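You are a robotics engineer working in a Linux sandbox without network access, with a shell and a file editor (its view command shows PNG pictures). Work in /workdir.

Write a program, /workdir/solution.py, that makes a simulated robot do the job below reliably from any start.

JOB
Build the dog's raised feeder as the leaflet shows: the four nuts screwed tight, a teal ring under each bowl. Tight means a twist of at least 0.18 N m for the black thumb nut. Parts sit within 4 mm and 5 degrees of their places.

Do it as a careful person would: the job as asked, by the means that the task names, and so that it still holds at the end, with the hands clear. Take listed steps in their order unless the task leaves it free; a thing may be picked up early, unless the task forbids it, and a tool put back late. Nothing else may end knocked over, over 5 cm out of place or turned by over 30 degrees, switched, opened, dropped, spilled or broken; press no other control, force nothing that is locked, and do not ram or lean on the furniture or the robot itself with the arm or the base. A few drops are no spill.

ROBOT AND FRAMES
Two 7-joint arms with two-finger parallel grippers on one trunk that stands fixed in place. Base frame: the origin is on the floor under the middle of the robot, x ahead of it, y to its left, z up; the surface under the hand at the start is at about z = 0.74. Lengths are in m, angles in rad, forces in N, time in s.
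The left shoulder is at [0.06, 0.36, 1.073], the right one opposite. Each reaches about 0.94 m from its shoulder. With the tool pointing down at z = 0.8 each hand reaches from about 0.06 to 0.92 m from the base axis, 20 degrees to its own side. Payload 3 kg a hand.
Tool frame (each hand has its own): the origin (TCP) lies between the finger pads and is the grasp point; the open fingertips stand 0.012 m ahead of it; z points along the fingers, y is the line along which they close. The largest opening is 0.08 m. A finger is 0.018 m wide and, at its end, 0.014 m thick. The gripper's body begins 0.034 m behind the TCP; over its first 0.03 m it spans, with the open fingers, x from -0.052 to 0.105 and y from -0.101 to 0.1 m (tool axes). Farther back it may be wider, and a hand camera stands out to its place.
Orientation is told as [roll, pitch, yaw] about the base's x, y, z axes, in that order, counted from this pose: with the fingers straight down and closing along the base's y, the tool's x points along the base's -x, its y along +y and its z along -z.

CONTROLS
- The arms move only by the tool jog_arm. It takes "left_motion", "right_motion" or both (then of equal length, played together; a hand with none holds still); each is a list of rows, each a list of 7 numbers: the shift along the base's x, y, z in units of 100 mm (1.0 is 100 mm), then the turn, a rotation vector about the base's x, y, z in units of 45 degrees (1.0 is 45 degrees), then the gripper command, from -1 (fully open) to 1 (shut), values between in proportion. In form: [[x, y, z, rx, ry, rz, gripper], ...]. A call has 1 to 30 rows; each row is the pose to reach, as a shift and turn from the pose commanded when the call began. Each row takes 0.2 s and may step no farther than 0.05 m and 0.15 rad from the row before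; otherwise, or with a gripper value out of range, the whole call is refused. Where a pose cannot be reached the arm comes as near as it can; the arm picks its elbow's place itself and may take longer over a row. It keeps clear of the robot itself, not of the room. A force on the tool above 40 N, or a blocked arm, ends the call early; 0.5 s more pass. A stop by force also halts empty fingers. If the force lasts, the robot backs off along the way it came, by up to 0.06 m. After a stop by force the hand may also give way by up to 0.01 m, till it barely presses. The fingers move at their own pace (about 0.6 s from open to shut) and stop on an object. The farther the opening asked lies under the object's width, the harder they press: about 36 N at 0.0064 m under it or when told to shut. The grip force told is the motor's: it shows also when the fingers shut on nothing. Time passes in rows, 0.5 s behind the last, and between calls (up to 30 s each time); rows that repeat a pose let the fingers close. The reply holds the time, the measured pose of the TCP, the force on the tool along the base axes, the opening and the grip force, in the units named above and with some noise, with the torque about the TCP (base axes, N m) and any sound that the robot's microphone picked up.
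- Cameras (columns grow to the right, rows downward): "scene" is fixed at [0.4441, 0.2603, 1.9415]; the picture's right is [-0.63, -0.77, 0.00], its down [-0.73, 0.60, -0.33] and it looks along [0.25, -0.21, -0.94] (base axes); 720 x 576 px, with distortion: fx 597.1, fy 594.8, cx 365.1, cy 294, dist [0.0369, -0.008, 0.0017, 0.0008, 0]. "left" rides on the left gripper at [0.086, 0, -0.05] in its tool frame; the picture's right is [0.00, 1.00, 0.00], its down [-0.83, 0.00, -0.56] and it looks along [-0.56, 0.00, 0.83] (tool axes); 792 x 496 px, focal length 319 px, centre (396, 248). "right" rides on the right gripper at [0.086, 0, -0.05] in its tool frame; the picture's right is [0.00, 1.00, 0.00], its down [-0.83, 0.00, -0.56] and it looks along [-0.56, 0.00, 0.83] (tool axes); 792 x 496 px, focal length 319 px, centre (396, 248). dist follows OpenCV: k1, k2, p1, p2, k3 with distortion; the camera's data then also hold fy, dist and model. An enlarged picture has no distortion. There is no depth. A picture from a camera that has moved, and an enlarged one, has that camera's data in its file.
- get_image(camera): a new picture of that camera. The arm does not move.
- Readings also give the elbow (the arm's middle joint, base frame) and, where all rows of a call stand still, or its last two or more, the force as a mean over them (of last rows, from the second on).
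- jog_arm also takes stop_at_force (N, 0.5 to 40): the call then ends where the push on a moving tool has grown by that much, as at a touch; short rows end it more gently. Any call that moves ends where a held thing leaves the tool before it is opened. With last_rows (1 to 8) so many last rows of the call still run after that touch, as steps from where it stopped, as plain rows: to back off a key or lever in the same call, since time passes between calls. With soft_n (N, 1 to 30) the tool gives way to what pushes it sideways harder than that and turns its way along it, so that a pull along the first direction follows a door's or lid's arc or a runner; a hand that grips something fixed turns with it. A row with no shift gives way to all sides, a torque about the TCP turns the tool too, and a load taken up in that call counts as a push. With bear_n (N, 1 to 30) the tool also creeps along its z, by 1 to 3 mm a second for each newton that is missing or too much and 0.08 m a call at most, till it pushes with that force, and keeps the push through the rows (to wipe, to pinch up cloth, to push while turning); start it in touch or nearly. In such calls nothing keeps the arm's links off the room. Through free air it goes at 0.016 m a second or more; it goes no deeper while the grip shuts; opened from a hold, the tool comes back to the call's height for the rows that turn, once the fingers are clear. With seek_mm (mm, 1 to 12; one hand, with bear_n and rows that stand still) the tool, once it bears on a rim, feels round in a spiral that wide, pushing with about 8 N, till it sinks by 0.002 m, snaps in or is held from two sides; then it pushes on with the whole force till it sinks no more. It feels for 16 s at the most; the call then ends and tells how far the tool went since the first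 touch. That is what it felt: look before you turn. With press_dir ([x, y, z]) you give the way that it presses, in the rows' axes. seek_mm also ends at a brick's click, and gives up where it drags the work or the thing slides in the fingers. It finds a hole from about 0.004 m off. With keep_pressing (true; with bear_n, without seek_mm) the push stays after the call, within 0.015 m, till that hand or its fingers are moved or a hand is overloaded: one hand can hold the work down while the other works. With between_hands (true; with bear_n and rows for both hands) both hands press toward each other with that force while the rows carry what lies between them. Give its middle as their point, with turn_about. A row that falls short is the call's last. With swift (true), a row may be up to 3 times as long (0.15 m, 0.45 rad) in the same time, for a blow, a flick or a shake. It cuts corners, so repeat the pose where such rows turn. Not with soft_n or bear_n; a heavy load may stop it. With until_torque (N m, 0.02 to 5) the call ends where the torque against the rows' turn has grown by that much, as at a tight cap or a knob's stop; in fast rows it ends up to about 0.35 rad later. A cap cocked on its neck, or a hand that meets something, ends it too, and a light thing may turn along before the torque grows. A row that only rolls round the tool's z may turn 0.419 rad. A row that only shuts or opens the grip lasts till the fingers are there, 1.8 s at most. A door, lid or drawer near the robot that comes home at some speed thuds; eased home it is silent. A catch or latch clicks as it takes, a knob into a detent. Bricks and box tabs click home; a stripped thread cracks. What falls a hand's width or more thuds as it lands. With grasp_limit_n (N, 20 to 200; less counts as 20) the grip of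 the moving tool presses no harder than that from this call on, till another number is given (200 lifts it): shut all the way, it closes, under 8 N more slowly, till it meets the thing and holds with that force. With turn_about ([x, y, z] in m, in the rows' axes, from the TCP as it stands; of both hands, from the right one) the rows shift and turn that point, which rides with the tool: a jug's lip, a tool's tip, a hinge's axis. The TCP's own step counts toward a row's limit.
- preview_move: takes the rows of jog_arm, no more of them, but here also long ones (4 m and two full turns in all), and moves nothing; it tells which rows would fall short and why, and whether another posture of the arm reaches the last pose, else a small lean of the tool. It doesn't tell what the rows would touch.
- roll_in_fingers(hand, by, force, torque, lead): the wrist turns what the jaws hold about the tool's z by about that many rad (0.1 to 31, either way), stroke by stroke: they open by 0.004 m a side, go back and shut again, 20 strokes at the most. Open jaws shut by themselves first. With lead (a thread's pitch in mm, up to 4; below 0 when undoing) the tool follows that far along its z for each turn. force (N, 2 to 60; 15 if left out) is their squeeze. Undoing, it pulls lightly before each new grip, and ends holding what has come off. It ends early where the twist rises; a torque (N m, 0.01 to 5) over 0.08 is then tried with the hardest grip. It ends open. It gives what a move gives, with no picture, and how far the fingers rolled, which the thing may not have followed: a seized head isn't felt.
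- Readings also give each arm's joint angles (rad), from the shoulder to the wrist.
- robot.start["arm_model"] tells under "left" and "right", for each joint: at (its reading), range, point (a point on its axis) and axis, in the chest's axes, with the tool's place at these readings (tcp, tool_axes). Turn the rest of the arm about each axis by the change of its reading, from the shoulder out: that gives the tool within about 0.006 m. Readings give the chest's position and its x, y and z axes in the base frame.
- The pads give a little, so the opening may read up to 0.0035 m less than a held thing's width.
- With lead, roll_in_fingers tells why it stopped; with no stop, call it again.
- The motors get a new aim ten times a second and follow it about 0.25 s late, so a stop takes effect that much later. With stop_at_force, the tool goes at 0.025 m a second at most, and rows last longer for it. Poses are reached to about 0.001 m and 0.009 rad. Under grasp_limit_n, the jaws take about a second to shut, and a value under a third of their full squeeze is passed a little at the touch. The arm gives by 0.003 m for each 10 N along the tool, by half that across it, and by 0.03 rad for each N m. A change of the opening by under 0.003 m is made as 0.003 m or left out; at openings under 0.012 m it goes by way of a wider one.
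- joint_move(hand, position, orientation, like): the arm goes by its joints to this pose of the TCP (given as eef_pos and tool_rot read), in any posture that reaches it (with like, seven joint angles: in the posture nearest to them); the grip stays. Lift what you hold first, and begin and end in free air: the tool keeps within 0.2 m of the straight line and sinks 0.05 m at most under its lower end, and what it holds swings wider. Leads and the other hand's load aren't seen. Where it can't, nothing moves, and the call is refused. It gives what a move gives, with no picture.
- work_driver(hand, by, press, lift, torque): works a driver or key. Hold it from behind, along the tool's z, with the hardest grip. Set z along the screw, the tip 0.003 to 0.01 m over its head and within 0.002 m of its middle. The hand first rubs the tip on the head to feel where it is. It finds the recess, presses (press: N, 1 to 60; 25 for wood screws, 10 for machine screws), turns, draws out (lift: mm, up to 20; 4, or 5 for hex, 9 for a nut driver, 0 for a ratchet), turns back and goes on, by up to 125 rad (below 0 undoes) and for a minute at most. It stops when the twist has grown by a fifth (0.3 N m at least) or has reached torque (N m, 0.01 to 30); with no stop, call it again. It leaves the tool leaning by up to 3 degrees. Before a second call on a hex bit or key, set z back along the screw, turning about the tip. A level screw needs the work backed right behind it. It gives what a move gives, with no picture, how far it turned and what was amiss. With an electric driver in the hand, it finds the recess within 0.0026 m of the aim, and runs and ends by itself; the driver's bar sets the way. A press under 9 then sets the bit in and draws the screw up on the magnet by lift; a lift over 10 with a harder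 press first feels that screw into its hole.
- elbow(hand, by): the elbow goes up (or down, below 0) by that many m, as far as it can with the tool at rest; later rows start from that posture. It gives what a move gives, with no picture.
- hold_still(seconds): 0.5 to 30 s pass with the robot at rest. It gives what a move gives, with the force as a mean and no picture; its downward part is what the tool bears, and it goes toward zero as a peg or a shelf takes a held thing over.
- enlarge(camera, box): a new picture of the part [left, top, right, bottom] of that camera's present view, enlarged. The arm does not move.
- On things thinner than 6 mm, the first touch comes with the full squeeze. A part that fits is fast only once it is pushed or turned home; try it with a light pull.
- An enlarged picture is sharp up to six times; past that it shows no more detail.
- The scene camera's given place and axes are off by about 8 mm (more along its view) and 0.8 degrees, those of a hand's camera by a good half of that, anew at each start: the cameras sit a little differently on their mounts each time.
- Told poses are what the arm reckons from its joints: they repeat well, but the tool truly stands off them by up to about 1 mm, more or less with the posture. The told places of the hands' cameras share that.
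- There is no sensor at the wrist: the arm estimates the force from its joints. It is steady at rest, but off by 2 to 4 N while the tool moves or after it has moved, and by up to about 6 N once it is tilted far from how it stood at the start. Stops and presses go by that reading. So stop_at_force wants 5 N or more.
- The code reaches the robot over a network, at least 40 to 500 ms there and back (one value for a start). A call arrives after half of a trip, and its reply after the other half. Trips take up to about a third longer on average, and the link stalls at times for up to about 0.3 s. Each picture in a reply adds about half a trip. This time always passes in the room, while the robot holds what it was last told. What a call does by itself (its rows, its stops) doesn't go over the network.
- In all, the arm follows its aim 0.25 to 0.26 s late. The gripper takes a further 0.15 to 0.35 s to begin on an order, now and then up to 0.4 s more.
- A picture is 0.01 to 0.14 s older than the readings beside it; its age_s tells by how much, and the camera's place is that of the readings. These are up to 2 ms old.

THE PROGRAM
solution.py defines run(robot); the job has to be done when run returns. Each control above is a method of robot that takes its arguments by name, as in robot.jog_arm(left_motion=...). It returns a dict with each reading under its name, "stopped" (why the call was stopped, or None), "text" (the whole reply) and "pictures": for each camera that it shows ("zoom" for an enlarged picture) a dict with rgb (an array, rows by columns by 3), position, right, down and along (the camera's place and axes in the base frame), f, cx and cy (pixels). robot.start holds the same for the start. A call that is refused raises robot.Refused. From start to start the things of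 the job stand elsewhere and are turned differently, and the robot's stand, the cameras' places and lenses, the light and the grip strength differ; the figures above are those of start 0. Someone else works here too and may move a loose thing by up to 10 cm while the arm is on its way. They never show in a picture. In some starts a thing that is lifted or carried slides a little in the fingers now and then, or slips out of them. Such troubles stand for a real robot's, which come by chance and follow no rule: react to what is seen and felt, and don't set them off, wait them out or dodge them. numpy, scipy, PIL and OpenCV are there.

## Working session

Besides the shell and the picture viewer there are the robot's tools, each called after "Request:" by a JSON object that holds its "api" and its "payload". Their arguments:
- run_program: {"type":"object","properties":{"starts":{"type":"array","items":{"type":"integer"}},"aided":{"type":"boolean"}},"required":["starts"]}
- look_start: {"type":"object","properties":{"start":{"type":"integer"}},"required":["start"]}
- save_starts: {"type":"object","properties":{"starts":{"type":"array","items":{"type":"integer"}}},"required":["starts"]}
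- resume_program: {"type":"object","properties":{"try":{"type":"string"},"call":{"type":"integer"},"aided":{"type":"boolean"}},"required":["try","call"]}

Start 0 reads:
clock: 0.0
left_eef_pos: [0.4942, 0.1839, 1.0326]
left_tool_rot: [-0.003, 0.0, 0.005]
left_contact_force: [0.0, 0.0, 0.0]
left_torque: [0.0, 0.0, 0.0]
left_width: 0.08
left_gripper_force: 0.0
left_joint angles: [0.276, -0.19, 0.106, 2.391, 0.028, 0.941, 0.368]
left_elbow: [0.077, 0.3458, 1.399]
right_eef_pos: [0.6527, -0.2194, 1.054]
right_tool_rot: [0.0, 0.0, 0.0]
right_contact_force: [0.0, 0.0, 0.0]
right_torque: [0.0, 0.0, 0.0]
right_width: 0.08
right_gripper_force: 0.0
right_joint angles: [0.155, 0.199, 0.084, 1.857, -0.017, 1.087, 0.244]
right_elbow: [0.2, -0.3311, 1.3671]
chest position: [0.0001, 0.0, 1.073]
chest axes: [[1.0, 0.0, 0.0], [0.0, 1.0, 0.0], [0.0, 0.0, 1.0]]
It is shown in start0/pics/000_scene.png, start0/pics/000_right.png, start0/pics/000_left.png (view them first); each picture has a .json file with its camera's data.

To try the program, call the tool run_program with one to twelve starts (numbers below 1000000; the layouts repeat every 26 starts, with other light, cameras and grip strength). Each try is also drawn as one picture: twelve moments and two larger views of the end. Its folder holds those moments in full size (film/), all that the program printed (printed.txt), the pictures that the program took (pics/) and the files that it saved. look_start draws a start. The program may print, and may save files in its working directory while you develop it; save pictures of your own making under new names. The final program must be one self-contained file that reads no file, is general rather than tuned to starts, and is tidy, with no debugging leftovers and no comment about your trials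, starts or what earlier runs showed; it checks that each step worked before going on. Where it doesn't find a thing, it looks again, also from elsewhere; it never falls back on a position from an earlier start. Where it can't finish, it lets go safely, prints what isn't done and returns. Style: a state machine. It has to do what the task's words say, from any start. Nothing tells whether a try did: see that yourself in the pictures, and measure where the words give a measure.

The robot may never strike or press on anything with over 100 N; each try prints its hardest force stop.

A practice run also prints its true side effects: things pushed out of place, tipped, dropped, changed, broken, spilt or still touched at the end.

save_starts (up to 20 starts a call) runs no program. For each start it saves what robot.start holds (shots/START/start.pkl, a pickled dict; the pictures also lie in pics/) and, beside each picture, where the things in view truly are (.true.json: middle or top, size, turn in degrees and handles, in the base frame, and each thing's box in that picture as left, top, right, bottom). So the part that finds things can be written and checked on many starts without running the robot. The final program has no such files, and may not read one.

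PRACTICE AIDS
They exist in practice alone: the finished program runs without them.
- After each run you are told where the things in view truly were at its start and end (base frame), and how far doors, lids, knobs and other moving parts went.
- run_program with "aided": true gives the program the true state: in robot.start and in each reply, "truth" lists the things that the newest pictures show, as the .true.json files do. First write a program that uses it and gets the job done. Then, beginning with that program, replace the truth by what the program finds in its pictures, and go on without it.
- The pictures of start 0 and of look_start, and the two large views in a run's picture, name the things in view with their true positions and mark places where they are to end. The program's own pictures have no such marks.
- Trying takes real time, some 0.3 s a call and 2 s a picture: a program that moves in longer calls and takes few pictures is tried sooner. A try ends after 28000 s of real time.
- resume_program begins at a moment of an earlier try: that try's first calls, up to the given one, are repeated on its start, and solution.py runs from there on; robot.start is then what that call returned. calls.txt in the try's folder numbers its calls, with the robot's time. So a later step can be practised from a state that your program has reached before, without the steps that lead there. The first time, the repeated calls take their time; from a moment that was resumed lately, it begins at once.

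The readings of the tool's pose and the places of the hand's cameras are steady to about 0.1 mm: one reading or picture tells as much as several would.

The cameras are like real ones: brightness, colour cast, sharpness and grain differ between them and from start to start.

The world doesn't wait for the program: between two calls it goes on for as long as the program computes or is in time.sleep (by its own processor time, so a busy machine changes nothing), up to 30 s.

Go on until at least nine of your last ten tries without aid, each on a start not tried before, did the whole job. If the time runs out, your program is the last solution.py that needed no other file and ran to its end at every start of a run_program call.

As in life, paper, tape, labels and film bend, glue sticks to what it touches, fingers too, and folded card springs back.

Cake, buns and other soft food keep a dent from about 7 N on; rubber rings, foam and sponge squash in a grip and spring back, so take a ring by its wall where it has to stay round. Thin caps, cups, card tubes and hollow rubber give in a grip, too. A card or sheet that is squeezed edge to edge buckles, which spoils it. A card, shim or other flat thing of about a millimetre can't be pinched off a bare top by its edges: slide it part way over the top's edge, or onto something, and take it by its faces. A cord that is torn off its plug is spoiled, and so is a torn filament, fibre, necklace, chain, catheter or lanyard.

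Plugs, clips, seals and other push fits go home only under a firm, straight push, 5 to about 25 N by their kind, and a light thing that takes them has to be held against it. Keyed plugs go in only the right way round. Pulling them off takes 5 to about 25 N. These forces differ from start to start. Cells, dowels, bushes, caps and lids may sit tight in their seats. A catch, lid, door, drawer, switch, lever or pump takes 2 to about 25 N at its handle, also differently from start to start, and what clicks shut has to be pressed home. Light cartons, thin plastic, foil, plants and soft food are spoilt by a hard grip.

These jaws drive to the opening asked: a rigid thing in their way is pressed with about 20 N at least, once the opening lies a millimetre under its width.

```bash
cd /workdir; ls -laR . | head -100; nproc; free -g; python3 -V
```

```text
.:
total 16
drwxr-xr-x  4 agent agent 4096 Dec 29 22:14 .
drwxr-xr-x 22 root  root  4096 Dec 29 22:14 ..
drwxr-xr-x  2 agent agent 4096 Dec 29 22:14 pics
drwxr-xr-x  3 agent agent 4096 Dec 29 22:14 start0

./pics:
total 8
drwxr-xr-x 2 agent agent 4096 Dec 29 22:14 .
drwxr-xr-x 4 agent agent 4096 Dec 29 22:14 ..

./start0:
total 12
drwxr-xr-x 3 agent agent 4096 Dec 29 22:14 .
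drwxr-xr-x 4 agent agent 4096 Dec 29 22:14 ..
drwxr-xr-x 2 agent agent 4096 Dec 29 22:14 pics

./start0/pics:
total 1660
drwxr-xr-x 2 agent agent   4096 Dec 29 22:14 .
drwxr-xr-x 3 agent agent   4096 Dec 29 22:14 ..
-rw-r--r-- 1 agent agent    195 Jan  1  1970 000_left.json
-rw-r--r-- 1 agent agent 545959 Jan  1  1970 000_left.png
-rw-r--r-- 1 agent agent    195 Jan  1  1970 000_right.json
-rw-r--r-- 1 agent agent 552029 Jan  1  1970 000_right.png
-rw-r--r-- 1 agent agent    274 Jan  1  1970 000_scene.json
-rw-r--r-- 1 agent agent 576225 Jan  1  1970 000_scene.png
2
               total        used        free      shared  buff/cache   available
Mem:               3           0           3           0           0           3
Swap:              0           0           0
Python 3.13.15
```

View /workdir/start0/pics/000_scene.png

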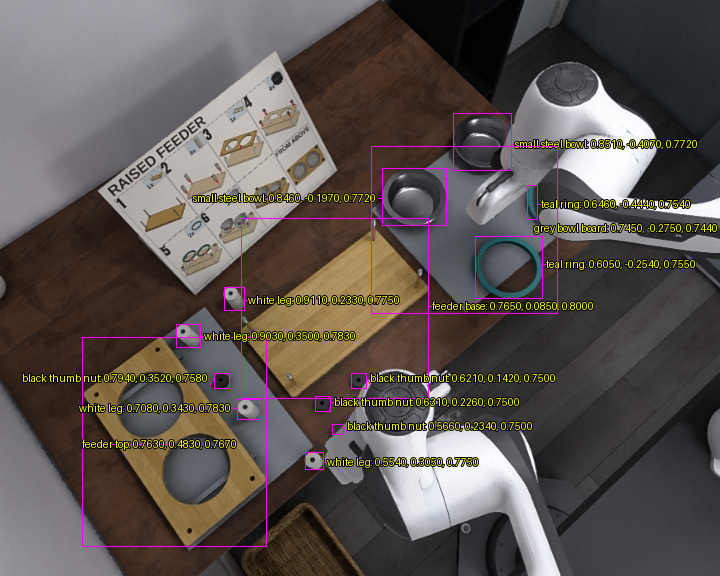

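View /workdir/start0/pics/000_right.png

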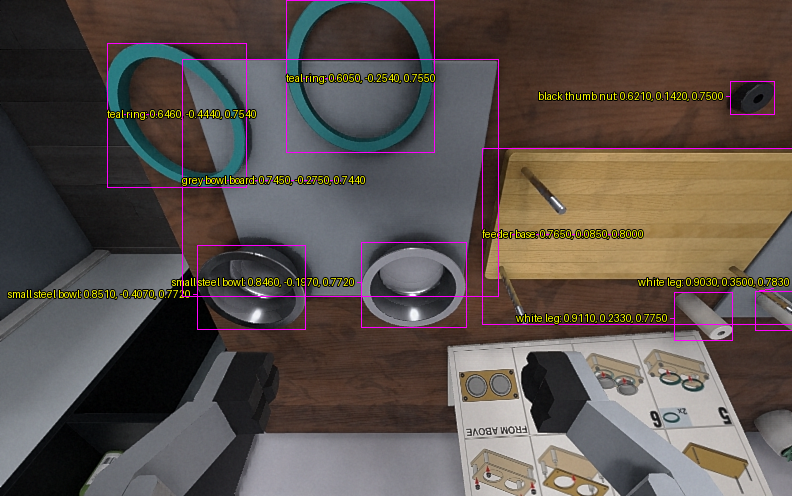

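View /workdir/start0/pics/000_left.png

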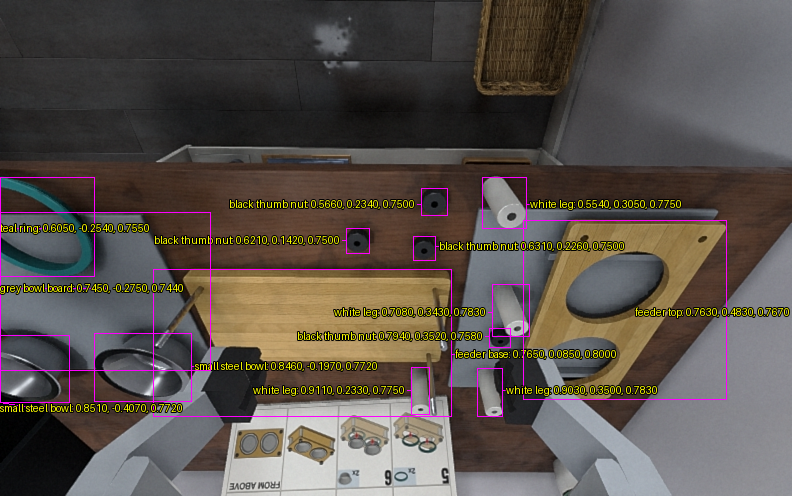

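Request:
{"api": "save_starts", "payload": {"starts": [0,1,2,3,4,5,6,7,8,9,10,11,12]}}

```text
shots/0: start.pkl, pics/000_scene.true.json, pics/000_right.true.json, pics/000_left.true.json
shots/1: start.pkl, pics/000_scene.true.json, pics/000_right.true.json, pics/000_left.true.json
shots/2: start.pkl, pics/000_scene.true.json, pics/000_right.true.json, pics/000_left.true.json
shots/3: start.pkl, pics/000_scene.true.json, pics/000_right.true.json, pics/000_left.true.json
shots/4: start.pkl, pics/000_scene.true.json, pics/000_right.true.json, pics/000_left.true.json
shots/5: start.pkl, pics/000_scene.true.json, pics/000_right.true.json, pics/000_left.true.json
shots/6: start.pkl, pics/000_scene.true.json, pics/000_right.true.json, pics/000_left.true.json
shots/7: start.pkl, pics/000_scene.true.json, pics/000_right.true.json, pics/000_left.true.json
shots/8: start.pkl, pics/000_scene.true.json, pics/000_right.true.json, pics/000_left.true.json
shots/9: start.pkl, pics/000_scene.true.json, pics/000_right.true.json, pics/000_left.true.json
shots/10: start.pkl, pics/000_scene.true.json, pics/000_right.true.json, pics/000_left.true.json
shots/11: start.pkl, pics/000_scene.true.json, pics/000_right.true.json, pics/000_left.true.json
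shots/12: start.pkl, pics/000_scene.true.json, pics/000_right.true.json, pics/000_left.true.json
```

```bash
cd /workdir; cat start0/pics/*.json; python3 -c "import numpy, scipy, cv2, PIL; print(numpy.__version__, scipy.__version__, cv2.__version__, PIL.__version__)"; pip list 2>/dev/null
```

```text
{"position": [0.4082, 0.1834, 1.0828], "right": [-0.006, 1.0, -0.0022], "down": [0.8264, 0.0062, 0.5632], "along": [0.5632, 0.0015, -0.8264], "f": 318.7, "cx": 396.0, "cy": 248.0, "age_s": 0.104}{"position": [0.5671, -0.2203, 1.1043], "right": [-0.0011, 1.0, 0.0014], "down": [0.8263, 0.0001, 0.5632], "along": [0.5632, 0.0018, -0.8263], "f": 318.7, "cx": 396.0, "cy": 248.0, "age_s": 0.12}{"position": [0.4441, 0.2603, 1.9415], "right": [-0.6326, -0.7745, 0.0], "down": [-0.7319, 0.5978, -0.3271], "along": [0.2534, -0.2069, -0.945], "f": 597.1, "cx": 365.1, "cy": 294.0, "fy": 594.8, "dist": [0.0369, -0.008, 0.0017, 0.0008, 0], "model": "radial", "age_s": 0.13}2.3.5 1.16.1 4.12.0 12.3.0
```

Request:
{"api": "save_starts", "payload": {"starts": [13,14,15,16,17,18,19,20,21,22,23,24,25]}}

```text
shots/13: start.pkl, pics/000_scene.true.json, pics/000_right.true.json, pics/000_left.true.json
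shots/14: start.pkl, pics/000_scene.true.json, pics/000_right.true.json, pics/000_left.true.json
shots/15: start.pkl, pics/000_scene.true.json, pics/000_right.true.json, pics/000_left.true.json
shots/16: start.pkl, pics/000_scene.true.json, pics/000_right.true.json, pics/000_left.true.json
shots/17: start.pkl, pics/000_scene.true.json, pics/000_right.true.json, pics/000_left.true.json
shots/18: start.pkl, pics/000_scene.true.json, pics/000_right.true.json, pics/000_left.true.json
shots/19: start.pkl, pics/000_scene.true.json, pics/000_right.true.json, pics/000_left.true.json
shots/20: start.pkl, pics/000_scene.true.json, pics/000_right.true.json, pics/000_left.true.json
shots/21: start.pkl, pics/000_scene.true.json, pics/000_right.true.json, pics/000_left.true.json
shots/22: start.pkl, pics/000_scene.true.json, pics/000_right.true.json, pics/000_left.true.json
shots/23: start.pkl, pics/000_scene.true.json, pics/000_right.true.json, pics/000_left.true.json
shots/24: start.pkl, pics/000_scene.true.json, pics/000_right.true.json, pics/000_left.true.json
shots/25: start.pkl, pics/000_scene.true.json, pics/000_right.true.json, pics/000_left.true.json
```

```bash
cd /workdir; ls -la shots/0 shots/0/pics; cat shots/0/pics/000_scene.true.json; echo; python3 -c "
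import pickle
s=pickle.load(open('shots/0/start.pkl','rb'))
for k,v in s.items():
    if k=='pictures':
        for c,p in v.items():
            print(c,{kk:(vv.shape if kk=='rgb' else vv) for kk,vv in p.items()})
    else: print(k,repr(v))
"
```

```text
shots/0:
total 3536
drwxr-xr-x  3 agent agent    4096 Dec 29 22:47 .
drwxr-xr-x 28 agent agent    4096 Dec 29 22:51 ..
drwxr-xr-x  2 agent agent    4096 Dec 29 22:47 pics
-rw-r--r--  1 agent agent 3605889 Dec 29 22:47 start.pkl

shots/0/pics:
total 1680
drwxr-xr-x 2 agent agent   4096 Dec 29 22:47 .
drwxr-xr-x 3 agent agent   4096 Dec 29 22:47 ..
-rw-r--r-- 1 agent agent    195 Jan  1  1970 000_left.json
-rw-r--r-- 1 agent agent 548253 Jan  1  1970 000_left.png
-rw-r--r-- 1 agent agent   2566 Jan  1  1970 000_left.true.json
-rw-r--r-- 1 agent agent    195 Jan  1  1970 000_right.json
-rw-r--r-- 1 agent agent 565361 Jan  1  1970 000_right.png
-rw-r--r-- 1 agent agent   2425 Jan  1  1970 000_right.true.json
-rw-r--r-- 1 agent agent    274 Jan  1  1970 000_scene.json
-rw-r--r-- 1 agent agent 569039 Jan  1  1970 000_scene.png
-rw-r--r-- 1 agent agent   2603 Jan  1  1970 000_scene.true.json
{"time_s": 0.0, "things": [{"name": "feeder base", "centre": [0.765, 0.085, 0.8], "size": [0.36, 0.18, 0.119], "yaw": -90.0, "tilt": 0, "foot_top_z": [0.74, 0.859], "box": [241, 218, 428, 398]}, {"name": "feeder top", "centre": [0.763, 0.483, 0.767], "size": [0.36, 0.18, 0.01], "yaw": 0.0, "tilt": 0, "foot_top_z": [0.762, 0.772], "box": [82, 337, 266, 546]}, {"name": "white leg", "centre": [0.903, 0.35, 0.783], "size": [0.028, 0.027, 0.07], "yaw": -180.0, "tilt": 0, "foot_top_z": [0.748, 0.818], "box": [176, 324, 200, 347]}, {"name": "white leg", "centre": [0.911, 0.233, 0.775], "size": [0.028, 0.027, 0.07], "yaw": 175.0, "tilt": 0, "foot_top_z":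 [0.74, 0.81], "box": [224, 287, 244, 310]}, {"name": "white leg", "centre": [0.708, 0.343, 0.783], "size": [0.028, 0.027, 0.07], "yaw": -98.0, "tilt": 0, "foot_top_z": [0.748, 0.818], "box": [237, 399, 259, 419]}, {"name": "white leg", "centre": [0.554, 0.305, 0.775], "size": [0.028, 0.027, 0.07], "yaw": -89.0, "tilt": 0, "foot_top_z": [0.74, 0.81], "box": [305, 452, 323, 469]}, {"name": "teal ring", "centre": [0.605, -0.254, 0.755], "size": [0.14, 0.14, 0.015], "yaw": 96.0, "tilt": 0, "foot_top_z": [0.748, 0.763], "box": [475, 236, 542, 298]}, {"name": "small steel bowl", "centre": [0.846, -0.197, 0.772], "size": [0.136, 0.136, 0.049], "yaw": -1.0, "tilt": 0, "foot_top_z": [0.748, 0.797], "box": [382, 168, 446, 225]}, {"name": "teal ring", "centre": [0.646, -0.444, 0.754], "size": [0.14, 0.14, 0.015], "yaw": -67.0, "tilt": 6, "foot_top_z": [0.737, 0.771], "box": [527, 185, 537, 219]}, {"name": "small steel bowl", "centre": [0.851, -0.407, 0.772], "size": [0.136, 0.136, 0.049], "yaw": 162.0, "tilt": 0, "foot_top_z": [0.748, 0.797], "box": [453, 113, 511, 170]}, {"name": "black thumb nut", "centre": [0.566, 0.234, 0.75], "size": [0.028, 0.027, 0.02], "yaw": 178.0, "tilt": 0, "foot_top_z": [0.74, 0.76], "box": [332, 424, 343, 434]}, {"name": "black thumb nut", "centre": [0.621, 0.142, 0.75], "size": [0.028, 0.027, 0.02], "yaw": 121.0, "tilt": 0, "foot_top_z": [0.74, 0.76], "box": [351, 373, 366, 388]}, {"name": "black thumb nut", "centre": [0.794, 0.352, 0.758], "size": [0.028, 0.027, 0.02], "yaw": -176.0, "tilt": 0, "foot_top_z": [0.748, 0.768], "box": [214, 373, 229, 388]}, {"name": "black thumb nut", "centre": [0.631, 0.226, 0.75], "size": [0.028, 0.027, 0.02], "yaw": 25.0, "tilt": 0, "foot_top_z": [0.74, 0.76], "box": [315, 396, 330, 411]}, {"name": "grey bowl board",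 "centre": [0.745, -0.275, 0.744], "size": [0.31, 0.31, 0.008], "yaw": -90.0, "tilt": 0, "foot_top_z": [0.74, 0.748], "box": [371, 146, 557, 313]}]}
stopped None
text 'clock: 0.0\nleft_eef_pos: [0.4942, 0.1839, 1.0326]\nleft_tool_rot: [-0.003, 0.0, 0.005]\nleft_contact_force: [0.0, 0.0, 0.0]\nleft_torque: [0.0, 0.0, 0.0]\nleft_width: 0.08\nleft_gripper_force: 0.0\nleft_joint angles: [0.276, -0.19, 0.106, 2.391, 0.028, 0.941, 0.368]\nleft_elbow: [0.077, 0.3458, 1.399]\nright_eef_pos: [0.6527, -0.2194, 1.054]\nright_tool_rot: [0.0, 0.0, 0.0]\nright_contact_force: [0.0, 0.0, 0.0]\nright_torque: [0.0, 0.0, 0.0]\nright_width: 0.08\nright_gripper_force: 0.0\nright_joint angles: [0.155, 0.199, 0.084, 1.857, -0.017, 1.087, 0.244]\nright_elbow: [0.2, -0.3311, 1.3671]\nchest position: [0.0001, 0.0, 1.073]\nchest axes: [[1.0, 0.0, 0.0], [0.0, 1.0, 0.0], [0.0, 0.0, 1.0]]'
clock 0.0
left_eef_pos [0.4942, 0.1839, 1.0326]
left_tool_rot [-0.003, 0.0, 0.005]
left_contact_force [0.0, 0.0, 0.0]
left_torque [0.0, 0.0, 0.0]
left_width 0.08
left_gripper_force 0.0
left_joint angles [0.276, -0.19, 0.106, 2.391, 0.028, 0.941, 0.368]
left_elbow [0.077, 0.3458, 1.399]
right_eef_pos [0.6527, -0.2194, 1.054]
right_tool_rot [0.0, 0.0, 0.0]
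right_contact_force [0.0, 0.0, 0.0]
right_torque [0.0, 0.0, 0.0]
right_width 0.08
right_gripper_force 0.0
right_joint angles [0.155, 0.199, 0.084, 1.857, -0.017, 1.087, 0.244]
right_elbow [0.2, -0.3311, 1.3671]
chest position [0.0001, 0.0, 1.073]
chest axes [[1.0, 0.0, 0.0], [0.0, 1.0, 0.0], [0.0, 0.0, 1.0]]
scene {'position': array([0.4441, 0.2603, 1.9415]), 'right': array([-0.6326, -0.7745,  0.    ]), 'down': array([-0.7319,  0.5978, -0.3271]), 'along': array([ 0.2534, -0.2069, -0.945 ]), 'f': 597.1, 'cx': 365.1, 'cy': 294.0, 'fy': 594.8, 'dist': array([ 0.0369, -0.008 ,  0.0017,  0.0008,  0.    ]), 'model': 'radial', 'age_s': 0.13, 'rgb': (576, 720, 3)}
right {'position': array([ 0.5671, -0.2203,  1.1043]), 'right': array([-0.0011,  1.    ,  0.0014]), 'down': array([8.263e-01, 1.000e-04, 5.632e-01]), 'along': array([ 0.5632,  0.0018, -0.8263]), 'f': 318.7, 'cx': 396.0, 'cy': 248.0, 'age_s': 0.12, 'rgb': (496, 792, 3)}
left {'position': array([0.4082, 0.1834, 1.0828]), 'right': array([-0.006 ,  1.    , -0.0022]), 'down': array([0.8264, 0.0062, 0.5632]), 'along': array([ 0.5632,  0.0015, -0.8264]), 'f': 318.7, 'cx': 396.0, 'cy': 248.0, 'age_s': 0.104, 'rgb': (496, 792, 3)}
arm_model {'left': {'at': [0.27646, -0.19094, 0.10577, 2.3904, 0.0281, 0.94003, 0.36914], 'range': [[-2.86234, 2.86234], [-1.72788, 1.72788], [-2.86234, 2.86234], [0.10472, 3.03687], [-2.86234, 2.86234], [-0.57596, 3.12414], [-3.64774, 2.07694]], 'point': [[0.06, 0.36, 0.0], [0.06, 0.36, 0.0], [0.0023, 0.3764, 0.3103], [0.0774, 0.346, 0.3258], [0.4119, 0.2158, 0.1664], [0.4119, 0.2158, 0.1664], [0.4942, 0.1842, 0.0595]], 'axis': [[0.0, 0.0, -1.0], [0.2729, 0.962, 0.0], [0.1826, -0.0518, -0.9818], [0.371, 0.9284, 0.02], [-0.7549, 0.289, 0.5887], [0.3557, 0.9346, -0.0027], [-0.0002, 0.003, 1.0]], 'slides':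 [False, False, False, False, False, False, False], 'tcp': [0.4942, 0.1839, -0.0405], 'tool_axes': [[-1.0, -0.0055, -0.0002], [-0.0055, 1.0, -0.003], [0.0002, -0.003, -1.0]]}, 'right': {'at': [0.15481, 0.19827, 0.08343, 1.85703, -0.01815, 1.08699, 0.24435], 'range': [[-2.86234, 2.86234], [-1.72788, 1.72788], [-2.86234, 2.86234], [0.10472, 3.03687], [-2.86234, 2.86234], [-0.57596, 3.12414], [-3.64774, 2.07694]], 'point': [[0.06, -0.36, 0.0], [0.06, -0.36, 0.0], [0.1215, -0.3504, 0.3098], [0.2001, -0.3312, 0.2936], [0.5674, -0.2408, 0.1881], [0.5674, -0.2408, 0.1881], [0.6528, -0.2194, 0.0811]], 'axis': [[0.0, 0.0, 1.0], [-0.1542, 0.988, 0.0], [0.1946, 0.0304, 0.9804], [-0.2344, 0.972, 0.0164], [0.8588, 0.2149, -0.4651], [-0.2426, 0.9701, 0.0004], [0.0, 0.0004, -1.0]], 'slides': [False, False, False, False, False, False, False], 'tcp': [0.6528, -0.2194, -0.0189], 'tool_axes': [[-1.0, -0.0007, 0.0], [-0.0007, 1.0, 0.0004], [0.0, 0.0004, -1.0]]}}
```

```bash
cd /workdir; mkdir -p dev; cat > dev/sheet.py <<'E'
import sys, cv2, numpy as np
def sheet(files, out, cols=3, scale=1.0, labels=None):
    ims=[cv2.imread(f) if isinstance(f,str) else f for f in files]
    h=max(i.shape[0] for i in ims); w=max(i.shape[1] for i in ims)
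    rows=(len(ims)+cols-1)//cols
    S=np.zeros((rows*h,cols*w,3),np.uint8)
    for k,i in enumerate(ims):
        S[k//cols*h:k//cols*h+i.shape[0],k%cols*w:k%cols*w+i.shape[1]]=i
        lab = labels[k] if labels else (files[k] if isinstance(files[k],str) else str(k))
        cv2.putText(S,lab[-40:],(k%cols*w+5,k//cols*h+20),0,0.6,(0,255,255),2)
    if scale!=1: S=cv2.resize(S,None,fx=scale,fy=scale,interpolation=cv2.INTER_AREA)
    cv2.imwrite(out,S)
if __name__=='__main__':
    sheet(sys.argv[4:],sys.argv[1],int(sys.argv[2]),float(sys.argv[3]))
E
python3 dev/sheet.py dev/s1.png 3 0.9 $(for i in 1 2 3 4 5 6 7 8 9; do echo shots/$i/pics/000_scene.png; done)
python3 dev/sheet.py dev/s2.png 3 0.9 $(for i in 10 11 12 13 14 15 16 17 18; do echo shots/$i/pics/000_scene.png; done)
python3 dev/sheet.py dev/s3.png 3 0.9 $(for i in 19 20 21 22 23 24 25 0; do echo shots/$i/pics/000_scene.png; done)
python3 - <<'E'
import json,glob
for s in range(26):
    T={}
    for c in ['scene','left','right']:
        for t in json.load(open(f'/workdir/shots/{s}/pics/000_{c}.true.json'))['things']:
            T[(t['name'],tuple(t['centre']))]=t
    if s<4:
      print('--',s)
      for k in sorted(T):
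        t=T[k]; print(t['name'],t['centre'],t['size'],t['yaw'],t['tilt'],t['foot_top_z'])
E
```

```text
-- 0
black thumb nut [0.566, 0.234, 0.75] [0.028, 0.027, 0.02] 178.0 0 [0.74, 0.76]
black thumb nut [0.621, 0.142, 0.75] [0.028, 0.027, 0.02] 121.0 0 [0.74, 0.76]
black thumb nut [0.631, 0.226, 0.75] [0.028, 0.027, 0.02] 25.0 0 [0.74, 0.76]
black thumb nut [0.794, 0.352, 0.758] [0.028, 0.027, 0.02] -176.0 0 [0.748, 0.768]
feeder base [0.765, 0.085, 0.8] [0.36, 0.18, 0.119] -90.0 0 [0.74, 0.859]
feeder top [0.763, 0.483, 0.767] [0.36, 0.18, 0.01] 0.0 0 [0.762, 0.772]
grey bowl board [0.745, -0.275, 0.744] [0.31, 0.31, 0.008] -90.0 0 [0.74, 0.748]
small steel bowl [0.846, -0.197, 0.772] [0.136, 0.136, 0.049] -1.0 0 [0.748, 0.797]
small steel bowl [0.851, -0.407, 0.772] [0.136, 0.136, 0.049] 162.0 0 [0.748, 0.797]
teal ring [0.605, -0.254, 0.755] [0.14, 0.14, 0.015] 96.0 0 [0.748, 0.763]
teal ring [0.646, -0.444, 0.754] [0.14, 0.14, 0.015] -67.0 6 [0.737, 0.771]
white leg [0.554, 0.305, 0.775] [0.028, 0.027, 0.07] -89.0 0 [0.74, 0.81]
white leg [0.708, 0.343, 0.783] [0.028, 0.027, 0.07] -98.0 0 [0.748, 0.818]
white leg [0.903, 0.35, 0.783] [0.028, 0.027, 0.07] -180.0 0 [0.748, 0.818]
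white leg [0.911, 0.233, 0.775] [0.028, 0.027, 0.07] 175.0 0 [0.74, 0.81]
-- 1
black thumb nut [0.556, 0.09, 0.75] [0.028, 0.027, 0.02] -70.0 0 [0.74, 0.76]
black thumb nut [0.593, 0.347, 0.758] [0.028, 0.027, 0.02] 40.0 0 [0.748, 0.768]
black thumb nut [0.608, 0.177, 0.75] [0.028, 0.027, 0.02] -161.0 0 [0.74, 0.76]
black thumb nut [0.622, 0.249, 0.75] [0.028, 0.027, 0.02] -106.0 0 [0.74, 0.76]
feeder base [0.765, 0.085, 0.8] [0.36, 0.18, 0.119] -90.0 0 [0.74, 0.859]
feeder top [0.763, 0.483, 0.767] [0.36, 0.18, 0.01] 0.0 0 [0.762, 0.772]
grey bowl board [0.736, -0.285, 0.744] [0.31, 0.31, 0.008] -84.0 0 [0.74, 0.748]
grey parts board [0.763, 0.435, 0.751] [0.37, 0.29, 0.022] 0.0 0 [0.74, 0.762]
small steel bowl [0.821, -0.355, 0.772] [0.136, 0.136, 0.049] 96.0 0 [0.748, 0.797]
small steel bowl [0.872, -0.199, 0.772] [0.136, 0.136, 0.049] 95.0 0 [0.748, 0.797]
teal ring [0.622, -0.456, 0.753] [0.14, 0.14, 0.015] -44.0 5 [0.738, 0.768]
teal ring [0.65, -0.215, 0.755] [0.14, 0.14, 0.015] 96.0 0 [0.748, 0.763]
white leg [0.74, 0.353, 0.783] [0.028, 0.027, 0.07] -178.0 0 [0.748, 0.818]
white leg [0.813, 0.35, 0.783] [0.028, 0.027, 0.07] 180.0 0 [0.748, 0.818]
white leg [0.858, 0.315, 0.783] [0.028, 0.027, 0.07] 180.0 0 [0.748, 0.818]
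white leg [0.903, 0.35, 0.783] [0.028, 0.027, 0.07] 180.0 0 [0.748, 0.818]
-- 2
black thumb nut [0.605, 0.006, 0.75] [0.028, 0.027, 0.02] -175.0 0 [0.74, 0.76]
black thumb nut [0.609, 0.066, 0.75] [0.028, 0.027, 0.02] 35.0 0 [0.74, 0.76]
black thumb nut [0.643, 0.3, 0.758] [0.028, 0.027, 0.02] 180.0 0 [0.748, 0.768]
black thumb nut [0.709, 0.305, 0.758] [0.028, 0.027, 0.02] -109.0 0 [0.748, 0.768]
feeder base [0.765, 0.035, 0.8] [0.36, 0.18, 0.119] -90.0 0 [0.74, 0.859]
feeder top [0.763, 0.433, 0.767] [0.36, 0.18, 0.01] 0.0 0 [0.762, 0.772]
grey bowl board [0.745, -0.346, 0.744] [0.31, 0.31, 0.008] -93.0 0 [0.74, 0.748]
grey parts board [0.763, 0.385, 0.751] [0.37, 0.29, 0.022] 0.0 0 [0.74, 0.762]
small steel bowl [0.872, -0.271, 0.772] [0.136, 0.136, 0.049] -110.0 0 [0.748, 0.797]
small steel bowl [0.879, -0.496, 0.772] [0.136, 0.136, 0.049] 154.0 0 [0.748, 0.797]
teal ring [0.637, -0.438, 0.755] [0.14, 0.14, 0.015] 167.0 0 [0.748, 0.763]
teal ring [0.671, -0.264, 0.755] [0.14, 0.14, 0.015] 87.0 0 [0.748, 0.763]
white leg [0.589, 0.118, 0.775] [0.028, 0.027, 0.07] 95.0 0 [0.74, 0.81]
white leg [0.596, 0.304, 0.783] [0.028, 0.027, 0.07] 68.0 0 [0.748, 0.818]
white leg [0.621, 0.184, 0.775] [0.028, 0.027, 0.07] 66.0 0 [0.74, 0.81]
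white leg [0.903, 0.3, 0.783] [0.028, 0.027, 0.07] 180.0 0 [0.748, 0.818]
-- 3
black thumb nut [0.568, 0.31, 0.75] [0.028, 0.027, 0.02] -16.0 0 [0.74, 0.76]
black thumb nut [0.576, 0.258, 0.75] [0.028, 0.027, 0.02] 10.0 0 [0.74, 0.76]
black thumb nut [0.631, 0.306, 0.75] [0.028, 0.027, 0.02] 71.0 0 [0.74, 0.76]
black thumb nut [0.934, 0.221, 0.75] [0.028, 0.027, 0.02] -62.0 0 [0.74, 0.76]
feeder base [0.765, 0.135, 0.8] [0.36, 0.18, 0.119] -90.0 0 [0.74, 0.859]
feeder top [0.763, 0.533, 0.767] [0.36, 0.18, 0.01] 0.0 0 [0.762, 0.772]
grey bowl board [0.749, -0.233, 0.744] [0.31, 0.31, 0.008] -90.0 0 [0.74, 0.748]
grey parts board [0.763, 0.485, 0.751] [0.37, 0.29, 0.022] 0.0 0 [0.74, 0.762]
small steel bowl [0.827, -0.311, 0.772] [0.136, 0.136, 0.049] 90.0 0 [0.748, 0.797]
small steel bowl [0.876, -0.154, 0.772] [0.136, 0.136, 0.049] -8.0 0 [0.748, 0.797]
teal ring [0.642, -0.393, 0.754] [0.14, 0.14, 0.015] 129.0 6 [0.737, 0.77]
teal ring [0.665, -0.182, 0.755] [0.14, 0.14, 0.015] -79.0 0 [0.748, 0.763]
white leg [0.72, 0.405, 0.783] [0.028, 0.027, 0.07] 113.0 0 [0.748, 0.818]
white leg [0.768, 0.365, 0.783] [0.028, 0.027, 0.07] 180.0 0 [0.748, 0.818]
white leg [0.903, 0.4, 0.783] [0.028, 0.027, 0.07] 180.0 0 [0.748, 0.818]
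white leg [0.94, 0.341, 0.783] [0.028, 0.027, 0.07] -26.0 0 [0.748, 0.818]
```

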